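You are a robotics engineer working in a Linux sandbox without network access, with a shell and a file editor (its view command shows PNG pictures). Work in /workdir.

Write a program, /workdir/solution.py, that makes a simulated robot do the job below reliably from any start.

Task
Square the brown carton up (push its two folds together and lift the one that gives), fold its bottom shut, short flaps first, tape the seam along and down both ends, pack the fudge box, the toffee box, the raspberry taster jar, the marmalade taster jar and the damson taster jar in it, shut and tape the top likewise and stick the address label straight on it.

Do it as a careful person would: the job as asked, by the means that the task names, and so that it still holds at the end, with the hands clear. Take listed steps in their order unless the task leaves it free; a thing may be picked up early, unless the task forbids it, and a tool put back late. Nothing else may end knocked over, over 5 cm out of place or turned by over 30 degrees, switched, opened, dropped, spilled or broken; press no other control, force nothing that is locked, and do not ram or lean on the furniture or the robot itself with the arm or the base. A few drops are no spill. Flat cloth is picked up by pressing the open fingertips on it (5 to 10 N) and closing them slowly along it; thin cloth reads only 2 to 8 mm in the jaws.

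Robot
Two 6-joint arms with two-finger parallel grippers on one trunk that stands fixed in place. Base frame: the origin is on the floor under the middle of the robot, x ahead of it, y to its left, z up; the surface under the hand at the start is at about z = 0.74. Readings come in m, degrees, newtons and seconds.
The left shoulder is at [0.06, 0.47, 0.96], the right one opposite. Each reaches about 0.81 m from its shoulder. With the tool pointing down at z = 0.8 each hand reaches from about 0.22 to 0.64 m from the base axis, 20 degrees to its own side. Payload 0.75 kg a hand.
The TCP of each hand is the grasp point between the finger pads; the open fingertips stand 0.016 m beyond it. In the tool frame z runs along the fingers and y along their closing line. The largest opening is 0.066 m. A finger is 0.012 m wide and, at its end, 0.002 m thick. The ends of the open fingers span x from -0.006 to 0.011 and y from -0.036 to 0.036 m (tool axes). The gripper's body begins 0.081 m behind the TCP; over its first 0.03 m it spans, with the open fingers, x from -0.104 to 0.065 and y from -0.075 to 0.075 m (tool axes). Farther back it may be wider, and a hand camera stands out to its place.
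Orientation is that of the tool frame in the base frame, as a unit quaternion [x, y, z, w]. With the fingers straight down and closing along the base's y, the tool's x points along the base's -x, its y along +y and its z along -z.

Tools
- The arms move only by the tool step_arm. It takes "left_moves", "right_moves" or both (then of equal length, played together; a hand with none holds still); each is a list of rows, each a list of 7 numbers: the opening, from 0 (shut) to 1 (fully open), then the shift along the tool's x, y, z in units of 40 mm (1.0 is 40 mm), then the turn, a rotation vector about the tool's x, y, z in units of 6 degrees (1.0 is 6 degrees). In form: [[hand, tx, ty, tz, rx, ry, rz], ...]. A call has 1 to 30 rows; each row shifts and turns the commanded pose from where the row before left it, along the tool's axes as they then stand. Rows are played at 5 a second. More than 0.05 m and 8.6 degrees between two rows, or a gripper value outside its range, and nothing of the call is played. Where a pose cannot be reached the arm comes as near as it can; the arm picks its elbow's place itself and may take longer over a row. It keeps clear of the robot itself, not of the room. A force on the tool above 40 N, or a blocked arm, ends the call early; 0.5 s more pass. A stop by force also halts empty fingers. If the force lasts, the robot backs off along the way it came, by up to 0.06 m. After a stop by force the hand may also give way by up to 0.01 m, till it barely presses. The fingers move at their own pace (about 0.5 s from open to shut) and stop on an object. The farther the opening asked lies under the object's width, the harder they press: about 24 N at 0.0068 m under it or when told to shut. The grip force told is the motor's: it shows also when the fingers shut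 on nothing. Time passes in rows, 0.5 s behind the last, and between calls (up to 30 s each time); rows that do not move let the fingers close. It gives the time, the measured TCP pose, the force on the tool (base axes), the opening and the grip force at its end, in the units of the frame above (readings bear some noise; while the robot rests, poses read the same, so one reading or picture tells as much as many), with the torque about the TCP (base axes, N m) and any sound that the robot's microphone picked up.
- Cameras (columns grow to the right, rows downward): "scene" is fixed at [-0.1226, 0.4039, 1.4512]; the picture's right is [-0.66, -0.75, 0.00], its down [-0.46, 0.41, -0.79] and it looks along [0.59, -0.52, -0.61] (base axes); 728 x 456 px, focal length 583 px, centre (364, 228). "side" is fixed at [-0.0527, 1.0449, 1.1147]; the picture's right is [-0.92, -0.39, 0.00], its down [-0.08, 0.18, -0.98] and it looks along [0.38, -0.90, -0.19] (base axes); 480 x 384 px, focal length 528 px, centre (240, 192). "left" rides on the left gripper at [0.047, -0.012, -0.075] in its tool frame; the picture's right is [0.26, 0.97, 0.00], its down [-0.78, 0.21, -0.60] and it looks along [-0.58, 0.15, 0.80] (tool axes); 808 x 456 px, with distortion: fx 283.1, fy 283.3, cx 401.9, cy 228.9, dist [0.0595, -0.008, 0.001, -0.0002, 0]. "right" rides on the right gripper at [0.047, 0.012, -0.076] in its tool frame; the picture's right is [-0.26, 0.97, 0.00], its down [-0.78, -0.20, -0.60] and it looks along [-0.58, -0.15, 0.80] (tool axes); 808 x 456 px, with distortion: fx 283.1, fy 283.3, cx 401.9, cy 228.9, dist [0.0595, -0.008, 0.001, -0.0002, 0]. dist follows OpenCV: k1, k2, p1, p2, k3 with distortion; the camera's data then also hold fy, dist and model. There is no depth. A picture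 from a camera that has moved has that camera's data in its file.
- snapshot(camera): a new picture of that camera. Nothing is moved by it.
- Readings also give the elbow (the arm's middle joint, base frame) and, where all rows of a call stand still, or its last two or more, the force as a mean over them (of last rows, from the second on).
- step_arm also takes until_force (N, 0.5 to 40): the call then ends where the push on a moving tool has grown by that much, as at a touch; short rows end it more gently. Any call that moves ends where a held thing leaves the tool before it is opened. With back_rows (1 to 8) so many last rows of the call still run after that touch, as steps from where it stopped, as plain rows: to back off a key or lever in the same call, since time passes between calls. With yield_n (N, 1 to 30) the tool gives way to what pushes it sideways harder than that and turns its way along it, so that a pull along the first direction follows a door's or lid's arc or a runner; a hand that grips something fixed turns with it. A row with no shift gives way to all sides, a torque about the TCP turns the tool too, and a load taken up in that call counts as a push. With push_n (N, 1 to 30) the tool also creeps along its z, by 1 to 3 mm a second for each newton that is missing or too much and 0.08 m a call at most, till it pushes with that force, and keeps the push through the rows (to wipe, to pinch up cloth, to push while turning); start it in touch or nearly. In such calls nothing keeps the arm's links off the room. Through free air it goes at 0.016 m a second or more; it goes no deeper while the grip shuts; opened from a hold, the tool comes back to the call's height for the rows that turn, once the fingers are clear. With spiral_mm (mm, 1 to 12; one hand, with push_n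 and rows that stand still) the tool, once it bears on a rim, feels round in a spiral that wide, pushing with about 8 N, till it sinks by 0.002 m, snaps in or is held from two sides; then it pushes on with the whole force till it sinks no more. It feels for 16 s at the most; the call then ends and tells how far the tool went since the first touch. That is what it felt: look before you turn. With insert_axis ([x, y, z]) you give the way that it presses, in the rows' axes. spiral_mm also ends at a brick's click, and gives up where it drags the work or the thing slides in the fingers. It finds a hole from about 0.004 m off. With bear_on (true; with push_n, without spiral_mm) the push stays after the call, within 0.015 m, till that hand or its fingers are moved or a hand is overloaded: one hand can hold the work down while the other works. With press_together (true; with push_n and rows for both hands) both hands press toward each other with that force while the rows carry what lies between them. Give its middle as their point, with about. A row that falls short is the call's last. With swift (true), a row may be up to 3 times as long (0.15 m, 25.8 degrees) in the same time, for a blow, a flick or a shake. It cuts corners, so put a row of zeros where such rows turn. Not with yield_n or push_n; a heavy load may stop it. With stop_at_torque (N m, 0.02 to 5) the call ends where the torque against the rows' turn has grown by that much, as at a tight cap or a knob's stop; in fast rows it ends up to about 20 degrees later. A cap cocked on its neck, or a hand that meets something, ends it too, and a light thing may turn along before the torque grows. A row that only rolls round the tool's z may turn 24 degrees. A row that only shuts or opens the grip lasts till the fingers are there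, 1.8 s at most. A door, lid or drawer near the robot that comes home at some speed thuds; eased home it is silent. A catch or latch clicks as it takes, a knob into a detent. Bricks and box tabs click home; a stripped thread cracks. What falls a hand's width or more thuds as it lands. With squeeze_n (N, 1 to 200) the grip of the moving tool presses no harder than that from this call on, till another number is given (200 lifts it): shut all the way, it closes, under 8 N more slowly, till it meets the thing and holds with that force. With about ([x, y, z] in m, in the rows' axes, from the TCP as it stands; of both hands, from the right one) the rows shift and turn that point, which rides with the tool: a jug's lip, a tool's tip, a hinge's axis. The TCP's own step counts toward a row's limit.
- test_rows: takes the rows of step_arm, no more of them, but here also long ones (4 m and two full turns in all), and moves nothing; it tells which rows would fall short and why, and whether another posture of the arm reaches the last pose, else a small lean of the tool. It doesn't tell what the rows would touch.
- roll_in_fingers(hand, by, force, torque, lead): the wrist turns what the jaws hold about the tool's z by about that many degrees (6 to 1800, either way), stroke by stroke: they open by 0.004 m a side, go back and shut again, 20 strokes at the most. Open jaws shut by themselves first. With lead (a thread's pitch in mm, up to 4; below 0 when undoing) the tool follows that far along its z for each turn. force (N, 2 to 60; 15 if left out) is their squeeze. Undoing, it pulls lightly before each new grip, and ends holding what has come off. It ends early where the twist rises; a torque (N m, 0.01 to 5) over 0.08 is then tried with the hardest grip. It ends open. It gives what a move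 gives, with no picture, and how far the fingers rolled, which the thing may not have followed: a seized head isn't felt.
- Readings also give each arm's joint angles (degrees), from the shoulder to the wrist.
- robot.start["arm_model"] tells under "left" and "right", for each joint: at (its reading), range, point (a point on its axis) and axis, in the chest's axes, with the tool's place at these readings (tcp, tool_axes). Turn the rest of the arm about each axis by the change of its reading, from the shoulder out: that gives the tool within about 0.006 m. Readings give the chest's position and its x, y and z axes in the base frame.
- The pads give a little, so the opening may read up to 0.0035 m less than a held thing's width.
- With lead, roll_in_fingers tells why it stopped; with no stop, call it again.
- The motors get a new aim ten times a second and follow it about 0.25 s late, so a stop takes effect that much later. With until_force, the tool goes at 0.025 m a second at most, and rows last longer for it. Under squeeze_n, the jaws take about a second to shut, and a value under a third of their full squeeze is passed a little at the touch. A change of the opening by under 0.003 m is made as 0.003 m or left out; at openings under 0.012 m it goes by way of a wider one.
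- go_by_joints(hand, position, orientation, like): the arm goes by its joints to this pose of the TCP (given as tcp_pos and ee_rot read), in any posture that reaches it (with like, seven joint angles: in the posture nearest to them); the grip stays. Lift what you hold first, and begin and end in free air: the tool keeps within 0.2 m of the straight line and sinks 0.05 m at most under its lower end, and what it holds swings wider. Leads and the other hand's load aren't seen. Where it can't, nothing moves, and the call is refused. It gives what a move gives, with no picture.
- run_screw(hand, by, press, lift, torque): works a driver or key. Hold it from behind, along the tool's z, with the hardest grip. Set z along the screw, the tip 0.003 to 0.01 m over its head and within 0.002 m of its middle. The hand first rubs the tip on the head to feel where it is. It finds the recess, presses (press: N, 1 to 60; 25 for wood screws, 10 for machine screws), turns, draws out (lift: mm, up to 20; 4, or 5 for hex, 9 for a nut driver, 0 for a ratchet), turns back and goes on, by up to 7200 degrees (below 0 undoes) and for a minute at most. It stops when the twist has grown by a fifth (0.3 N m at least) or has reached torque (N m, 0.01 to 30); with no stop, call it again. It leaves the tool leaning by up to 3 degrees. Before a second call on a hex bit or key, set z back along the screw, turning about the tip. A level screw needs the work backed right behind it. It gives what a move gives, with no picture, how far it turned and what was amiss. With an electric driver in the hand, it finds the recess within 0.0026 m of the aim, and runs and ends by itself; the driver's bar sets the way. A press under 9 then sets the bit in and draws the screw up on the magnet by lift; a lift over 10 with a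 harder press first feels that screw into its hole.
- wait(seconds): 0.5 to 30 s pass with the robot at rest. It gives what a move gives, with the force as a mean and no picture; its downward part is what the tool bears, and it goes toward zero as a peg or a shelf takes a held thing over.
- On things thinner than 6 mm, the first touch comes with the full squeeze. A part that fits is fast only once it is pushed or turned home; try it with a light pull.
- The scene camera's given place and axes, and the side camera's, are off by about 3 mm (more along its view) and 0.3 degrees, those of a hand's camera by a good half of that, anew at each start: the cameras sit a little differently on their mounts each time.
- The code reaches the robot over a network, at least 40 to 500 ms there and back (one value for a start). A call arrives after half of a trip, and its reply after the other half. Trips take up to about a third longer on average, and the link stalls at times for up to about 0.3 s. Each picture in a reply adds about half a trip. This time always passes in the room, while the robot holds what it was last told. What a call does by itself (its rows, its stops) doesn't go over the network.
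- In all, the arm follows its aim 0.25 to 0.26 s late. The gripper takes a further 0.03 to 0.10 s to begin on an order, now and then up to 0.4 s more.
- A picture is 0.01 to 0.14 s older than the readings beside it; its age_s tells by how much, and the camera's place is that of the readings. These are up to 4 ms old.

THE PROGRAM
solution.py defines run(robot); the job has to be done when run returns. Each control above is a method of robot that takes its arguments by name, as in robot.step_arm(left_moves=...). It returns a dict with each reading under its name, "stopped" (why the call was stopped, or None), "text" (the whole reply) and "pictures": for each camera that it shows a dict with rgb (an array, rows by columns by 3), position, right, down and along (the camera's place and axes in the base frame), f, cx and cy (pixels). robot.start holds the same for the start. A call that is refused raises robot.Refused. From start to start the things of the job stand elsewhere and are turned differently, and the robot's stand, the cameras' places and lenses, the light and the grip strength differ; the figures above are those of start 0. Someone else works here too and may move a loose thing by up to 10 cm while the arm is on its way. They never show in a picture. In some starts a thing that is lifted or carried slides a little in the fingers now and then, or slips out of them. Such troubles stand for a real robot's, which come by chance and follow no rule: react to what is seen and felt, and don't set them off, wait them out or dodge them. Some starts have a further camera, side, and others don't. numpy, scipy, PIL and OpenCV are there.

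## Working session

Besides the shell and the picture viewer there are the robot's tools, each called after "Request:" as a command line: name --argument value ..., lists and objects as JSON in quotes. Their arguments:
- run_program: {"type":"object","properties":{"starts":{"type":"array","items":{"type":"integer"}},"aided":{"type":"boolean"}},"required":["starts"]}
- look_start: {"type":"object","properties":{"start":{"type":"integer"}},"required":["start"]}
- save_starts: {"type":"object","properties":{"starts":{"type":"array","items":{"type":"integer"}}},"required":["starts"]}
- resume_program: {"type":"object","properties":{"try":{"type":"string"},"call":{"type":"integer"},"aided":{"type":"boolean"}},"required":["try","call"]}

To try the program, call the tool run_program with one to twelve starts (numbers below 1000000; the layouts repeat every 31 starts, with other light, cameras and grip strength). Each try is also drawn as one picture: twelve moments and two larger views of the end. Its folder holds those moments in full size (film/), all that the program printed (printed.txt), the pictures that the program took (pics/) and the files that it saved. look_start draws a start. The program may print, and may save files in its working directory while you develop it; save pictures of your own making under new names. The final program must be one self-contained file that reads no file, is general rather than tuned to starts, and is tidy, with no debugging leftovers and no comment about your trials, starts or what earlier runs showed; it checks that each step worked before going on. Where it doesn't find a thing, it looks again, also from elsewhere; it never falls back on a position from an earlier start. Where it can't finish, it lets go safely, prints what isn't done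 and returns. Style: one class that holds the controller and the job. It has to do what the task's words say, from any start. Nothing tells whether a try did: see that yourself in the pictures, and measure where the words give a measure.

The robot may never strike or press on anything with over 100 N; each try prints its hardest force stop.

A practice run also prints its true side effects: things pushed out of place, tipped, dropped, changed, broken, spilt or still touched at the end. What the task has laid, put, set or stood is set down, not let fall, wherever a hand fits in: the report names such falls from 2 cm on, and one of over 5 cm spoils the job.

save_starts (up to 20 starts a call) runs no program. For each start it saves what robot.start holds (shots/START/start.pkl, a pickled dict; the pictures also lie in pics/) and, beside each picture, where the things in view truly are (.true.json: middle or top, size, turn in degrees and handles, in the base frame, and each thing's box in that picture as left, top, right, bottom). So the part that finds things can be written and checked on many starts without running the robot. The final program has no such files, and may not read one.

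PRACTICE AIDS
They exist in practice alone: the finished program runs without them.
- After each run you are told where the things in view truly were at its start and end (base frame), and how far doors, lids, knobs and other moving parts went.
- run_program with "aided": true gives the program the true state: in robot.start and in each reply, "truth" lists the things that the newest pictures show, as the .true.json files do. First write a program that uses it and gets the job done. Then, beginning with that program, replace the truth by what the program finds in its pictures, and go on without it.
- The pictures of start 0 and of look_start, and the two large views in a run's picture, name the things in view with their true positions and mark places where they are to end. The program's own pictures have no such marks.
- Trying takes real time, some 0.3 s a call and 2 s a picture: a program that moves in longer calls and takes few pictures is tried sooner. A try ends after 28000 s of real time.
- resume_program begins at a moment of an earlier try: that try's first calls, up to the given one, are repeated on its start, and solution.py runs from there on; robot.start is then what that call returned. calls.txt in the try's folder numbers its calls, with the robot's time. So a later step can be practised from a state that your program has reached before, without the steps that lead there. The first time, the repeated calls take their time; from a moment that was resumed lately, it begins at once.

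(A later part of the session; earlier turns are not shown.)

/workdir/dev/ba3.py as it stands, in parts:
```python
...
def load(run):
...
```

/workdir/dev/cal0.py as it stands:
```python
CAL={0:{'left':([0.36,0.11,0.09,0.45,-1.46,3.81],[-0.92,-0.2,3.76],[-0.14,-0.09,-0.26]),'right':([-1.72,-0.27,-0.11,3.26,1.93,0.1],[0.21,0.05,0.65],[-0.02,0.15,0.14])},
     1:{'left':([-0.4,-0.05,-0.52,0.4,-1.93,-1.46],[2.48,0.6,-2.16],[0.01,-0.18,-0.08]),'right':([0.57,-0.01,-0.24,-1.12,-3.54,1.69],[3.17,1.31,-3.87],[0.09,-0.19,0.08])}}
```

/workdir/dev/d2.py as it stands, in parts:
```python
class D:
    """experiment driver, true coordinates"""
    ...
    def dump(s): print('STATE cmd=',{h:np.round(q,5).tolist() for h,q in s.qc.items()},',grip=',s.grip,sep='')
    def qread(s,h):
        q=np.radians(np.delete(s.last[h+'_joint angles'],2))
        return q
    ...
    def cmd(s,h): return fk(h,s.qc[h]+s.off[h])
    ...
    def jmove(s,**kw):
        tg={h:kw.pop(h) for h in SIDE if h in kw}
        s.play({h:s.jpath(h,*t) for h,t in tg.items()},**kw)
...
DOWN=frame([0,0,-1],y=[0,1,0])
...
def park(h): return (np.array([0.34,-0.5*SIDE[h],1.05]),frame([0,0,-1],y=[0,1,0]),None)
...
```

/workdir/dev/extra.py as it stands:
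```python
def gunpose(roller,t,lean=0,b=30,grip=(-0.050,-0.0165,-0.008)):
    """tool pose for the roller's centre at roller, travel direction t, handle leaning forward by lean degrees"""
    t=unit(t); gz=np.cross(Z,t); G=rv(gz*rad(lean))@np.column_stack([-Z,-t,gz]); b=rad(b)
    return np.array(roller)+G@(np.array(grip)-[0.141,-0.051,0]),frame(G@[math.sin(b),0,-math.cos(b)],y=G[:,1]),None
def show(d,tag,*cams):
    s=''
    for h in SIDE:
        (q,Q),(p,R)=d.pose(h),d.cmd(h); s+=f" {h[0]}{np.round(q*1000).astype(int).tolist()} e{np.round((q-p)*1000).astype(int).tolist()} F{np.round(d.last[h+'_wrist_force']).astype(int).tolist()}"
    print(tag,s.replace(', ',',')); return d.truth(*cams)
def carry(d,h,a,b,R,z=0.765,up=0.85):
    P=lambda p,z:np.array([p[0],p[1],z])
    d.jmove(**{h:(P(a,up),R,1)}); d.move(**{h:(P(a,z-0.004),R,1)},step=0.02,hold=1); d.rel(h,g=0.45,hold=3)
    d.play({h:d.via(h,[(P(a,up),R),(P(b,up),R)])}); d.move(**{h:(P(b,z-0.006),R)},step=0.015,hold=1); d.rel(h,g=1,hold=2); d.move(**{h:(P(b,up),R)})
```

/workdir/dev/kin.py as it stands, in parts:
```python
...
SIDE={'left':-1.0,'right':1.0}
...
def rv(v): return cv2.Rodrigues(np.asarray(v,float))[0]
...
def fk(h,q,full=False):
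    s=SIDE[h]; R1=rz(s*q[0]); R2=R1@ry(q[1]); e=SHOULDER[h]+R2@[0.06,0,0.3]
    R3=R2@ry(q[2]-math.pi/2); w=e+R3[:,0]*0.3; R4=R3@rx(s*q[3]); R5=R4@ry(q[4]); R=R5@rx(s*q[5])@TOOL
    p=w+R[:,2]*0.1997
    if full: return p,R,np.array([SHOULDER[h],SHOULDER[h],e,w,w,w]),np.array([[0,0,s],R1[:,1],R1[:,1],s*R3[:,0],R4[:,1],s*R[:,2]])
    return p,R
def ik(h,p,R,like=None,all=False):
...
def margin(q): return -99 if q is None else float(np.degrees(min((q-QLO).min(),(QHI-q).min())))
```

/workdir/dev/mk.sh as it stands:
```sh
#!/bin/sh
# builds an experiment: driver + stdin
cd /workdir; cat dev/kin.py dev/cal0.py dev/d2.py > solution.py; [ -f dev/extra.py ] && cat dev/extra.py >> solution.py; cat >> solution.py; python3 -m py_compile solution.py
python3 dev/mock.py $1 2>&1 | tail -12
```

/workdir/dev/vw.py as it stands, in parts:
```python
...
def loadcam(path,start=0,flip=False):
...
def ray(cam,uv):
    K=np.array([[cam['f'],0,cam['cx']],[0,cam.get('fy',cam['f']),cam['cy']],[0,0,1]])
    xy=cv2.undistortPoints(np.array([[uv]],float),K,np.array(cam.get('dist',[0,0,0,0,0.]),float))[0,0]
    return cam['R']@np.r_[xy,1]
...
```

Request:
resume_program --try "017_start0" --call 57 --aided true

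```text
start 0: the program ran to its end; ended at 127 s after 26 calls; force stops 0; side effects: jam carton left is still touched; marmalade taster jar was let fall 3 cm into its place; picture: runs/018_start0/film.png
truly, at the start (base frame, m): brown carton middle [0.42, -0.065, 0.742], turned -90.0 degrees; fudge box middle [0.609, -0.219, 0.754], turned -16.0 degrees; brown carton inside top [0.375, -0.065, 0.818], turned -90.0 degrees; toffee box middle [0.613, -0.3, 0.757], turned 19.0 degrees; raspberry taster jar middle [0.332, 0.106, 0.761], turned 81.0 degrees; marmalade taster jar middle [0.483, 0.091, 0.761], turned -70.0 degrees; damson taster jar middle [0.345, 0.172, 0.761], turned -23.0 degrees; address label middle [0.63, 0.07, 0.815], turned -90.0 degrees; brown carton back bottom flap middle [0.331, -0.215, 0.751], turned to 0.0 degrees (shut 90.0, open 0.0); brown carton back wall middle [0.42, -0.215, 0.751], turned to 178.0 degrees (shut 90.0, open 0.0); brown carton left bottom flap middle [0.335, -0.035, 0.748], turned to 0.0 degrees (shut 90.0, open 0.0); brown carton back top flap middle [0.509, -0.215, 0.751], turned to 0.0 degrees (shut 90.0, open 0.0); brown carton front bottom flap middle [0.331, -0.065, 0.742], turned to 0.0 degrees (shut 90.0, open 0.0); brown carton left wall middle [0.42, -0.035, 0.748], turned to 2.0 degrees (shut 90.0, open 0.0); brown carton front top flap middle [0.509, -0.065, 0.742], turned to 0.0 degrees (shut 90.0, open 0.0); brown carton left top flap middle [0.505, -0.035, 0.748], turned to 0.0 degrees (shut 90.0, open 0.0)
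truly, at the end (base frame, m): brown carton middle [0.428, 0.002, 0.743], turned -89.0 degrees; fudge box middle [0.609, -0.219, 0.754], turned -16.0 degrees; toffee box middle [0.613, -0.3, 0.757], turned 19.0 degrees; raspberry taster jar middle [0.361, 0.399, 0.761], turned 82.0 degrees; marmalade taster jar middle [0.489, 0.147, 0.761], turned -73.0 degrees; damson taster jar middle [0.298, 0.398, 0.761], turned -23.0 degrees; address label middle [0.63, 0.07, 0.815], turned -90.0 degrees; brown carton left wall middle [0.426, 0.078, 0.816], turned to 66.8 degrees (shut 90.0, open 0.0); brown carton left bottom flap middle [0.341, 0.076, 0.816], turned to 0.0 degrees (shut 90.0, open 0.0); brown carton left top flap middle [0.511, 0.08, 0.816], turned to 0.0 degrees (shut 90.0, open 0.0); brown carton right wall middle [0.431, -0.135, 0.812], turned to 66.8 degrees (shut 90.0, open 0.0); brown carton front bottom flap middle [0.339, 0.0, 0.743], turned to 0.0 degrees (shut 90.0, open 0.0); brown carton front top flap middle [0.517, 0.004, 0.743], turned to 0.1 degrees (shut 90.0, open 0.0); brown carton right bottom flap middle [0.347, -0.137, 0.811], turned to -0.0 degrees (shut 90.0, open 0.0); brown carton right top flap middle [0.516, -0.133, 0.811], turned to -0.0 degrees (shut 90.0, open 0.0); red tape gun middle [0.429, -0.451, 0.769], turned 10.0 degrees
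truly, parts that move: brown carton back bottom flap turns from 90 (shut) to 0 (open) degrees: 0 at the start, 0 to 0 on the way, 0 at the end; brown carton back wall turns from 90 (shut) to 0 (open) degrees: 178 at the start, 54 to 178 on the way, 113.2 at the end; brown carton left bottom flap turns from 90 (shut) to 0 (open) degrees: 0 at the start, 0 to 0 on the way, 0 at the end; brown carton back top flap turns from 90 (shut) to 0 (open) degrees: 0 at the start, 0 to 0 on the way, 0 at the end; brown carton front bottom flap turns from 90 (shut) to 0 (open) degrees: 0 at the start, 0 to 0 on the way, 0 at the end; brown carton left wall turns from 90 (shut) to 0 (open) degrees: 2 at the start, 2 to 126 on the way, 66.8 at the end; brown carton front top flap turns from 90 (shut) to 0 (open) degrees: 0 at the start, 0 to 0.1 on the way, 0.1 at the end; brown carton left top flap turns from 90 (shut) to 0 (open) degrees: 0 at the start, 0 to 0 on the way, 0 at the end
50  l[424,119,755] e[1,3,1] F[-5,3,2] r[420,-214,871] e[0,1,1] F[7,3,1]
TRUTH bbf=0 bw=145 lbf=0 ltf=0 lw=35 rbf=-0 rtf=-0 rw=35 | carton [0.429, 0.007, 0.742] y-87.0 t0 
35  l[424,118,755] e[1,2,1] F[-4,4,1] r[420,-250,846] e[0,2,5] F[1,0,4]
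TRUTH bw=145 fbf=0 lbf=0 ltf=0 lw=35 rbf=-0 rtf=-0 rw=35 | carton [0.429, 0.007, 0.742] y-87.0 t0 
free  l[424,118,755] e[1,2,1] F[-4,2,1] r[423,-293,835] e[3,2,5] F[0,0,3]
TRUTH fbf=0 lbf=0 ltf=0 lw=35 rbf=-0 rtf=-0 rw=35 | carton [0.429, 0.006, 0.742] y-88.0 t0 | gun [0.429, -0.451, 0.769] y10.0 t0 
wait  l[424,118,755] e[1,2,1] F[-4,2,1] r[423,-293,835] e[3,2,5] F[0,0,3]
TRUTH fbf=0 lbf=0 ltf=0 lw=35 rbf=-0 rtf=-0 rw=35 | carton [0.429, 0.006, 0.743] y-88.0 t1 | gun [0.429, -0.451, 0.769] y10.0 t0 
92  l[428,120,756] e[5,4,2] F[0,3,0] r[422,-100,908] e[2,-5,2] F[-8,-8,2]
TRUTH bbf=0 bw=84 lbf=0 ltf=0 lw=96 rbf=-0 rtf=-0 rw=96 | carton [0.429, 0.007, 0.744] y-89.0 t1 
8  l[430,116,777] e[7,15,-11] F[4,2,-9] r[427,-105,907] e[7,-9,1] F[-6,-10,4]
TRUTH bbf=0 bw=79 lbf=0 ltf=0 lw=101 rbf=-0 rtf=-0 rw=101 | carton [0.432, 0.003, 0.754] y-90.0 t7 
16  l[431,111,805] e[8,15,-11] F[-1,5,-7] r[428,-105,907] e[8,-9,2] F[-5,-9,3]
TRUTH bbf=0 bw=71 lbf=0 ltf=0 lw=109 rbf=-0 rtf=-0 rw=109 | carton [0.432, 0.0, 0.768] y-90.0 t15 
24  l[432,101,834] e[9,15,-11] F[0,6,-6] r[429,-106,907] e[9,-11,2] F[-5,-8,3]
TRUTH bbf=0 bw=63 lbf=0 ltf=0 lw=117 rbf=-0 rtf=-0 rw=117 | carton [0.433, -0.005, 0.782] y-90.0 t23 
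32  l[433,86,861] e[10,14,-9] F[1,5,-6] r[429,-107,906] e[9,-11,1] F[-3,-6,2]
TRUTH bbf=0 bw=54 lbf=0 ltf=0 lw=126 rbf=-0 rtf=-0 rw=126 | carton [0.433, -0.013, 0.796] y-90.0 t32 
STATE cmd={'left': [0.60942, 0.526, 1.6753, 1.04652, 0.75141, -0.20228], 'right': [0.63954, 0.42523, 1.66219, 0.71784, 0.77246, -1.44308]},grip={'left': 0, 'right': 0}
0  l[428,120,757] e[5,6,4] F[-6,7,5] r[425,-101,907] e[5,-6,1] F[-2,-4,2]
TRUTH bbf=0 bw=84 fbf=0 lbf=0 ltf=0 lw=96 rbf=-0 rtf=-0 rw=96 | carton [0.431, 0.006, 0.745] y-89.0 t2 
free  l[424,115,757] e[1,1,3] F[-6,4,5] r[423,-277,850] e[3,2,-1] F[6,2,-3]
TRUTH fbf=0 ftf=0 lbf=0 ltf=0 lw=67 rbf=-0 rtf=-0 rw=67 | carton [0.428, 0.002, 0.743] y-89.0 t1 | gun [0.429, -0.451, 0.769] y10.0 t0
```

```bash
cd /workdir
python3 - <<'E'
import sys; sys.path.insert(0,'dev')
from vw import *
import glob
a=loadcam('runs/017_start0/pics/072_scene'); b=loadcam('runs/017_start0/pics/075_side')
k=728/700
n=np.cross(ray(a,(316*k,438*k)),ray(a,(588*k,222*k)))
for uv in ((302,530),(470,380)):
    d=ray(b,(uv[0]*480/700,uv[1]*480/700)); t=n@(a['c']-b['c'])/(n@d); print('platform edge',b['c']+t*d)
for i in range(31):
    T={}
    for f in glob.glob(f'shots/{i}/pics/*.true.json'): T.update({t['name']:t for t in json.load(open(f))['things']})
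    g=lambda n:(lambda t:'%4d,%4d'%(t['centre'][0]*1000,t['centre'][1]*1000)+('/%4d'%t['yaw'] if 'jar' not in n and 'yaw' in t else '') if t else '    ?    '+('     ' if 'jar' not in n else ''))(T.get(n))
    print('%2d'%i,'C',g('brown carton'),'G',g('red tape gun'),'L',g('address label'),'F',g('fudge box'),'T',g('toffee box'),'J',g('raspberry taster jar'),g('marmalade taster jar'),g('damson taster jar'))
E
```

```text
platform edge [0.178  0.5899 0.8313]
platform edge [ 0.2551 -0.2148  0.6862]
 0 C  420, -65/ -90 G     ?          L  630,  70/ -90 F  609,-219/ -16 T  613,-300/  19 J  332, 106  483,  91  345, 172
 1 C  392,   1/ -85 G     ?          L  640, 159/ -77 F  621, -68/ -76 T  614,-180/ 165 J  275, 281  364, 214  441, 191
 2 C  398,-192/ -98 G     ?          L  602, -49/ -91 F  617,-263/  44 T  592,-370/ -54 J  479,  -2  286,  96  589,  68
 3 C  444, -82/ -86 G  437,-407/   9 L  633,  92/-124 F  630, -85/ -74 T  635,-205/-113 J  511, 125  377, 178  341,  73
 4 C  420, -65/ -90 G     ?          L  630,  70/ -90 F  613, -92/  46 T  622,-285/  48 J  513,  87  298, 165  539, 164
 5 C  388, -93/ -79 G     ?          L  609,  58/ -87 F  577,-141/ -12 T  585,-265/ -76 J  281, 162  395,  99  434, 180
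 6 C  370,-180/ -74 G  437,-499/  13 L  575,  12/-122 F  633,-190/-104 T  603,-333/  76 J  302,  16  463,  94  452,  20
 7 C  423,-100/-112 G     ?          L  616,  96/ -76 F  614,-133/-161 T  603,-295/ 115 J  331, 220  304,  95  522, 118
 8 C  491,-102/ -88 G  496,-433/   1 L  647, 103/-129 F  676,-127/-109 T  670,-250/ 108 J  348,  58  504,  62  478, 146
 9 C  336,   1/-100 G     ?          L  605, 135/ -82 F  574,   5/  21 T  569,-178/  58 J  288, 166  376, 279  489, 150
10 C  441, -84/-102 G     ?          L  555, 122/ -92 F  607,-119/ -85 T  605,-234/-115 J  371, 242  416, 138  287,  67
11 C  408, -81/ -83 G     ?          L  560,   2/ -79 F  592,-122/  19 T  610,-241/  61 J  316, 165  491, 119  355,  84
12 C  397,  -5/-110 G     ?          L  614, 208/ -90 F  601,  80/ 148 T  627,-117/ -12 J  353, 182  439, 186  461, 320
13 C  383,  36/-108 G     ?          L  629, 182/ -93 F  608,  73/  -5 T  625,-169/  48 J  298, 221  392, 224  511, 226
14 C  467, -93/ -91 G     ?          L  600,  72/ -77 F  694,-166/  70 T  642,-285/ 157 J  322, 182  349,  82  497, 165
15 C  432, -73/ -84 G     ?          L  641, 116/ -98 F  538, 124/ -76 T  627,-275/  49 J  381,  77  457, 100  370, 194
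16 C  320,  20/ -83 G     ?          L  621, 179/ -63 F  571,  -7/ -66 T  548,-174/-162 J  288, 337  468, 202  289, 187
17 C  310,  14/ -76 G     ?          L  581, 156/ -84 F  565, -99/-116 T  559,-194/  10 J  366, 203  487,  97  497,   5
18 C  405,-102/ -82 G     ?          L  644, 112/ -71 F  629, -69/-178 T  615,-263/-129 J  335, 195  382,  90  484, 102
19 C  420, -65/ -90 G     ?          L  630,  70/ -90 F  620, -63/ 171 T  596,-169/-138 J  360, 167  460, 191  551, 130
20 C  470,  85/ -90 G     ?          L  680, 220/ -90 F  640,  92/ -79 T  645,-145/  40 J  322, 265  455, 303  586, 250
21 C  378, -29/ -77 G  463,-351/   5 L  599, 213/ -70 F  624, -60/ -24 T  611,-200/ 176 J  392, 179  432, 281  584,  42
22 C  379, -63/ -80 G     ?          L  561, 149/ -68 F  600,-177/  14 T  615,-301/-125 J  576,  -2  458, 100  286, 160
23 C     ?          G     ?          L  607,  71/ -80 F  616, -68/ -36 T  628,-293/-180 J  318, 104  575, 192  420,  86
24 C  429, -97/ -80 G     ?          L  596, 174/ -88 F  605,  41/  86 T  625,-209/ -74 J  295,  45  401, 105  416, 194
25 C  410,-109/-100 G     ?          L  615,  49/ -61 F  648,-124/ -81 T  675,-265/-180 J  417, 141  324, 152  489,  64
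26 C  420,-105/ -89 G     ?          L  586, 106/ -82 F  449,  98/  74 T  599,-300/ 107 J  280,  95  281, 177  408, 224
27 C  326,-117/-106 G     ?          L  622, -56/ -77 F  552,-199/ -88 T  593,-299/  91 J  342, 103  504, -27  421, 128
28 C  412, -82/-115 G     ?          L  662, 102/ -93 F  621, -54/ 128 T  648,-277/-130 J  519, 196  389, 224  428, 133
29 C  371,-161/ -86 G     ?          L  599,  73/ -82 F  649,-124/-129 T  638,-302/-175 J  337, 133  433,  71  561, -83
30 C  420, -65/ -90 G     ?          L  630,  70/ -90 F  590, -58/ -83 T  594,-240/ -87 J  314, 110  380,  95  447, 160
```

```bash
cd /workdir; dev/mk.sh <<'E'
import pickle,os
def run(robot):
    d=D(robot); d.quiet=True; log=[]; rng=np.random.default_rng(0)
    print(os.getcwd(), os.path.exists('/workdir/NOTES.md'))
    d.jmove(left=park('left'),right=park('right'))
    for i in range(36):
        P={}
        for h in SIDE:
            while True:
                p=np.array([rng.uniform(0.3,0.45),-SIDE[h]*rng.uniform(0.17,0.35),rng.uniform(0.90,1.02)]); R=rv(rng.normal(0,0.3,3))@DOWN
                if i%3: c,C=d.cmd(h); p=c+rng.normal(0,0.012,3); R=rv(rng.normal(0,0.06,3))@C
                q=ik(h,p,R)
                if margin(q)>10 and q[4]>0.4 and abs(q[3])<1.4: break
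            P[h]=(p,R,None)
        q0=dict(d.qc); d.jmove(**P)
        for h in SIDE: log.append((h,q0[h],d.qc[h],d.qread(h),d.last[h+'_wrist_force'],d.last[h+'_moment'],d.last[h+'_tcp_pos'],d.last[h+'_ee_rot']))
    pickle.dump(log,open('log.pkl','wb'))
E
```

```text
mock ok
```

Request:
run_program --starts '[0,1]' --aided true

```text
start 0: the program ran to its end; ended at 52 s after 37 calls; force stops 0; side effects: none; picture: runs/019_start0/film.png
truly, at the start (base frame, m): brown carton middle [0.42, -0.065, 0.742], turned -90.0 degrees; fudge box middle [0.609, -0.219, 0.754], turned -16.0 degrees; brown carton inside top [0.375, -0.065, 0.818], turned -90.0 degrees; toffee box middle [0.613, -0.3, 0.757], turned 19.0 degrees; raspberry taster jar middle [0.332, 0.106, 0.761], turned 81.0 degrees; marmalade taster jar middle [0.483, 0.091, 0.761], turned -70.0 degrees; damson taster jar middle [0.345, 0.172, 0.761], turned -23.0 degrees; address label middle [0.63, 0.07, 0.815], turned -90.0 degrees; brown carton back bottom flap middle [0.331, -0.215, 0.751], turned to 0.0 degrees (shut 90.0, open 0.0); brown carton back wall middle [0.42, -0.215, 0.751], turned to 178.0 degrees (shut 90.0, open 0.0); brown carton left bottom flap middle [0.335, -0.035, 0.748], turned to 0.0 degrees (shut 90.0, open 0.0); brown carton back top flap middle [0.509, -0.215, 0.751], turned to 0.0 degrees (shut 90.0, open 0.0); brown carton front bottom flap middle [0.331, -0.065, 0.742], turned to 0.0 degrees (shut 90.0, open 0.0); brown carton left wall middle [0.42, -0.035, 0.748], turned to 2.0 degrees (shut 90.0, open 0.0); brown carton front top flap middle [0.509, -0.065, 0.742], turned to 0.0 degrees (shut 90.0, open 0.0); brown carton left top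 flap middle [0.505, -0.035, 0.748], turned to 0.0 degrees (shut 90.0, open 0.0)
truly, at the end (base frame, m): brown carton middle [0.42, -0.065, 0.742], turned -90.0 degrees; fudge box middle [0.609, -0.219, 0.754], turned -16.0 degrees; brown carton inside top [0.375, -0.065, 0.818], turned -90.0 degrees; toffee box middle [0.613, -0.3, 0.757], turned 19.0 degrees; raspberry taster jar middle [0.332, 0.106, 0.761], turned 81.0 degrees; marmalade taster jar middle [0.483, 0.091, 0.761], turned -70.0 degrees; damson taster jar middle [0.345, 0.172, 0.761], turned -23.0 degrees; address label middle [0.63, 0.07, 0.815], turned -90.0 degrees; brown carton back bottom flap middle [0.331, -0.215, 0.751], turned to 0.0 degrees (shut 90.0, open 0.0); brown carton back wall middle [0.42, -0.215, 0.751], turned to 178.0 degrees (shut 90.0, open 0.0); teal t-shirt middle [0.609, 0.361, 0.775], its own corners (two of the hem, then the upper outer ends) [[0.634, 0.301, 0.741], [0.586, 0.351, 0.741], [0.62, 0.467, 0.741], [0.648, 0.385, 0.741]], the middle of its top edge [0.631, 0.377, 0.817], 17% lying open; brown carton back top flap middle [0.509, -0.215, 0.751], turned to 0.0 degrees (shut 90.0, open 0.0); red tape gun middle [0.429, -0.451, 0.769], turned 10.0 degrees; brown carton front bottom flap middle [0.331, -0.065, 0.742], turned to 0.0 degrees (shut 90.0, open 0.0); brown carton left bottom flap middle [0.335, -0.035, 0.748], turned to 0.0 degrees (shut 90.0, open 0.0); brown carton left wall middle [0.42, -0.035, 0.748], turned to 2.0 degrees (shut 90.0, open 0.0)
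truly, parts that move: brown carton back bottom flap turns from 90 (shut) to 0 (open) degrees: 0 at the start, 0 to 0 on the way, 0 at the end; brown carton back wall turns from 90 (shut) to 0 (open) degrees: 178 at the start, 178 to 178 on the way, 178 at the end; brown carton left bottom flap turns from 90 (shut) to 0 (open) degrees: 0 at the start, 0 to 0 on the way, 0 at the end; brown carton back top flap turns from 90 (shut) to 0 (open) degrees: 0 at the start, 0 to 0 on the way, 0 at the end; brown carton front bottom flap turns from 90 (shut) to 0 (open) degrees: 0 at the start, 0 to 0 on the way, 0 at the end; brown carton left wall turns from 90 (shut) to 0 (open) degrees: 2 at the start, 2 to 2 on the way, 2 at the end; brown carton front top flap turns from 90 (shut) to 0 (open) degrees: 0 at the start, 0 to 0 on the way, 0 at the end; brown carton left top flap turns from 90 (shut) to 0 (open) degrees: 0 at the start, 0 to 0 on the way, 0 at the end
/workdir/runs/019_start0 True

start 1: the program ran to its end; ended at 59 s after 37 calls; force stops 0; side effects: none; picture: runs/019_start1/film.png
truly, at the start (base frame, m): brown carton middle [0.392, 0.001, 0.742], turned -85.0 degrees; fudge box middle [0.621, -0.068, 0.754], turned -76.0 degrees; brown carton inside top [0.348, -0.003, 0.818], turned -85.0 degrees; toffee box middle [0.614, -0.18, 0.757], turned 165.0 degrees; raspberry taster jar middle [0.275, 0.281, 0.761], turned -108.0 degrees; marmalade taster jar middle [0.364, 0.214, 0.761], turned -133.0 degrees; damson taster jar middle [0.441, 0.191, 0.761], turned -112.0 degrees; address label middle [0.64, 0.159, 0.815], turned -77.0 degrees; brown carton back bottom flap middle [0.318, -0.156, 0.751], turned to 0.0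 degrees (shut 90.0, open 0.0); brown carton back wall middle [0.406, -0.148, 0.751], turned to 178.0 degrees (shut 90.0, open 0.0); brown carton right bottom flap middle [0.324, -0.186, 0.744], turned to -0.0 degrees (shut 90.0, open 0.0); brown carton right wall middle [0.409, -0.178, 0.744], turned to 2.0 degrees (shut 90.0, open 0.0); brown carton front bottom flap middle [0.304, -0.007, 0.742], turned to 0.0 degrees (shut 90.0, open 0.0); brown carton left bottom flap middle [0.305, 0.023, 0.748], turned to 0.0 degrees (shut 90.0, open 0.0); brown carton left wall middle [0.389, 0.031, 0.748], turned to 2.0 degrees (shut 90.0, open 0.0); brown carton back top flap middle [0.495, -0.14, 0.751], turned to 0.0 degrees (shut 90.0, open 0.0)
truly, at the end (base frame, m): brown carton middle [0.392, 0.001, 0.742], turned -85.0 degrees; fudge box middle [0.621, -0.068, 0.754], turned -76.0 degrees; brown carton inside top [0.348, -0.003, 0.818], turned -85.0 degrees; toffee box middle [0.614, -0.18, 0.757], turned 165.0 degrees; raspberry taster jar middle [0.275, 0.281, 0.761], turned -108.0 degrees; marmalade taster jar middle [0.364, 0.214, 0.761], turned -133.0 degrees; damson taster jar middle [0.441, 0.191, 0.761], turned -112.0 degrees; address label middle [0.64, 0.159, 0.815], turned -77.0 degrees; brown carton right bottom flap middle [0.324, -0.186, 0.744], turned to -0.0 degrees (shut 90.0, open 0.0); brown carton back bottom flap middle [0.318, -0.156, 0.751], turned to 0.0 degrees (shut 90.0, open 0.0); red tape gun middle [0.424, -0.378, 0.769], turned 1.0 degrees; brown carton right wall middle [0.409, -0.178, 0.744], turned to 2.0 degrees (shut 90.0, open 0.0); brown carton back wall middle [0.406, -0.148, 0.751], turned to 178.0 degrees (shut 90.0, open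 0.0); teal t-shirt middle [0.609, 0.411, 0.775], its own corners (two of the hem, then the upper outer ends) [[0.634, 0.351, 0.741], [0.586, 0.401, 0.741], [0.62, 0.517, 0.741], [0.648, 0.435, 0.741]], the middle of its top edge [0.631, 0.427, 0.817], 17% lying open; brown carton right top flap middle [0.494, -0.17, 0.744], turned to -0.0 degrees (shut 90.0, open 0.0); brown carton back top flap middle [0.495, -0.14, 0.751], turned to 0.0 degrees (shut 90.0, open 0.0)
truly, parts that move: brown carton back bottom flap turns from 90 (shut) to 0 (open) degrees: 0 at the start, 0 to 0 on the way, 0 at the end; brown carton back wall turns from 90 (shut) to 0 (open) degrees: 178 at the start, 178 to 178 on the way, 178 at the end; brown carton right bottom flap turns from 90 (shut) to 0 (open) degrees: -0 at the start, -0 to -0 on the way, -0 at the end; brown carton right wall turns from 90 (shut) to 0 (open) degrees: 2 at the start, 2 to 2 on the way, 2 at the end; brown carton front bottom flap turns from 90 (shut) to 0 (open) degrees: 0 at the start, 0 to 0 on the way, 0 at the end; brown carton left bottom flap turns from 90 (shut) to 0 (open) degrees: 0 at the start, 0 to 0 on the way, 0 at the end; brown carton left wall turns from 90 (shut) to 0 (open) degrees: 2 at the start, 2 to 2 on the way, 2 at the end; brown carton back top flap turns from 90 (shut) to 0 (open) degrees: 0 at the start, 0 to 0 on the way, 0 at the end
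/workdir/runs/019_start1 True
```

```bash
cd /workdir; python3 - <<'E'
import sys; sys.path.insert(0,'dev')
from kin import *
import pickle
np.set_printoptions(suppress=True,precision=2,linewidth=200)
for st in (0,1):
  L=pickle.load(open(f'runs/019_start{st}/log.pkl','rb'))
  for hh in SIDE:
    E=[];T=[];D=[]
    for h,q0,q1,qm,F,M,p,r in L:
        if h!=hh: continue
        P,R,pts,ax=fk(h,qm,True); tau=np.array([a@(np.cross(P-o,F)+M) for o,a in zip(pts,ax)])
        E.append(np.degrees(q1-qm)); T.append(tau); D.append(np.degrees(q1-q0))
    E,T,D=map(np.array,(E,T,D))
    print(st,hh)
    for j in range(6):
        k=np.polyfit(np.radians(E[:,j]),-T[:,j],1); res=np.std(np.polyval(k,np.radians(E[:,j]))+T[:,j])
        up,dn=E[D[:,j]>1.8,j],E[D[:,j]<-1.8,j]; big=np.abs(D[:,j])>10; sm=(np.abs(D[:,j])>1.8)&(np.abs(D[:,j])<5)
        print(f'  j{j+1} K {k[0]:6.1f} c {k[1]:5.2f} res {res:.2f} | up {up.mean():.2f}+-{up.std():.2f} dn {dn.mean():.2f}+-{dn.std():.2f} | big {(E[:,j]*np.sign(D[:,j]))[big].mean():.2f} small {(E[:,j]*np.sign(D[:,j]))[sm].mean():.2f}')
E
```

```text
0 left
  j1 K    4.8 c  0.00 res 0.41 | up 0.15+-0.23 dn 0.12+-0.20 | big -0.17 small 0.07
  j2 K    8.1 c -0.41 res 0.74 | up 0.68+-0.16 dn -0.64+-0.23 | big 0.66 small 0.67
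  j3 K  238.5 c  0.65 res 1.50 | up 0.35+-0.22 dn -0.62+-0.30 | big 0.58 small 0.39
  j4 K    7.3 c  0.03 res 0.18 | up -0.17+-0.18 dn -0.65+-0.28 | big 0.18 small 0.26
  j5 K  -46.4 c  0.34 res 1.58 | up 0.32+-0.16 dn -0.34+-0.37 | big 0.50 small 0.20
  j6 K   -1.1 c -0.00 res 0.03 | up 0.43+-0.27 dn -0.03+-0.34 | big 0.24 small 0.21
0 right
  j1 K  -12.6 c -0.07 res 0.47 | up 0.15+-0.12 dn -0.14+-0.12 | big 0.13 small 0.15
  j2 K   30.0 c -0.26 res 0.68 | up 0.52+-0.14 dn -0.84+-0.29 | big 0.45 small 0.82
  j3 K  241.9 c  0.83 res 1.47 | up 0.34+-0.16 dn -0.55+-0.22 | big 0.51 small 0.39
  j4 K    5.5 c  0.06 res 0.23 | up 0.17+-0.28 dn -0.34+-0.12 | big 0.27 small 0.25
  j5 K   39.3 c  0.44 res 1.66 | up 0.50+-0.12 dn -0.13+-0.20 | big 0.34 small 0.25
  j6 K    2.8 c -0.01 res 0.05 | up 0.34+-0.16 dn -0.09+-0.40 | big 0.21 small 0.34
1 left
  j1 K   49.1 c  0.02 res 0.46 | up 0.24+-0.09 dn -0.05+-0.09 | big 0.13 small 0.15
  j2 K    4.2 c -0.35 res 0.88 | up 0.38+-0.11 dn -0.81+-0.25 | big 0.51 small 0.67
  j3 K  317.0 c -0.17 res 1.12 | up 0.55+-0.21 dn -0.44+-0.16 | big 0.38 small 0.59
  j4 K    6.7 c -0.02 res 0.20 | up 0.16+-0.09 dn -0.44+-0.16 | big 0.31 small 0.25
  j5 K -142.5 c  0.18 res 1.58 | up 0.20+-0.17 dn -0.26+-0.21 | big 0.17 small 0.22
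  j6 K   -0.9 c -0.00 res 0.04 | up 0.46+-0.18 dn -0.16+-0.17 | big 0.33 small 0.32
1 right
  j1 K   31.3 c -0.21 res 0.56 | up 0.21+-0.10 dn 0.04+-0.14 | big 0.10 small 0.12
  j2 K   28.2 c -0.40 res 0.95 | up 0.66+-0.17 dn -0.69+-0.25 | big 0.43 small 0.78
  j3 K  280.2 c  1.00 res 1.43 | up 0.36+-0.16 dn -0.76+-0.24 | big 0.56 small 0.54
  j4 K   10.7 c  0.11 res 0.25 | up -0.43+-0.73 dn -0.52+-0.14 | big -0.01 small 0.28
  j5 K   11.4 c  0.37 res 1.84 | up 0.38+-0.19 dn -0.21+-0.15 | big 0.37 small 0.24
  j6 K    0.3 c -0.01 res 0.04 | up 0.26+-0.16 dn 0.41+-0.76 | big -0.09 small 0.30
```

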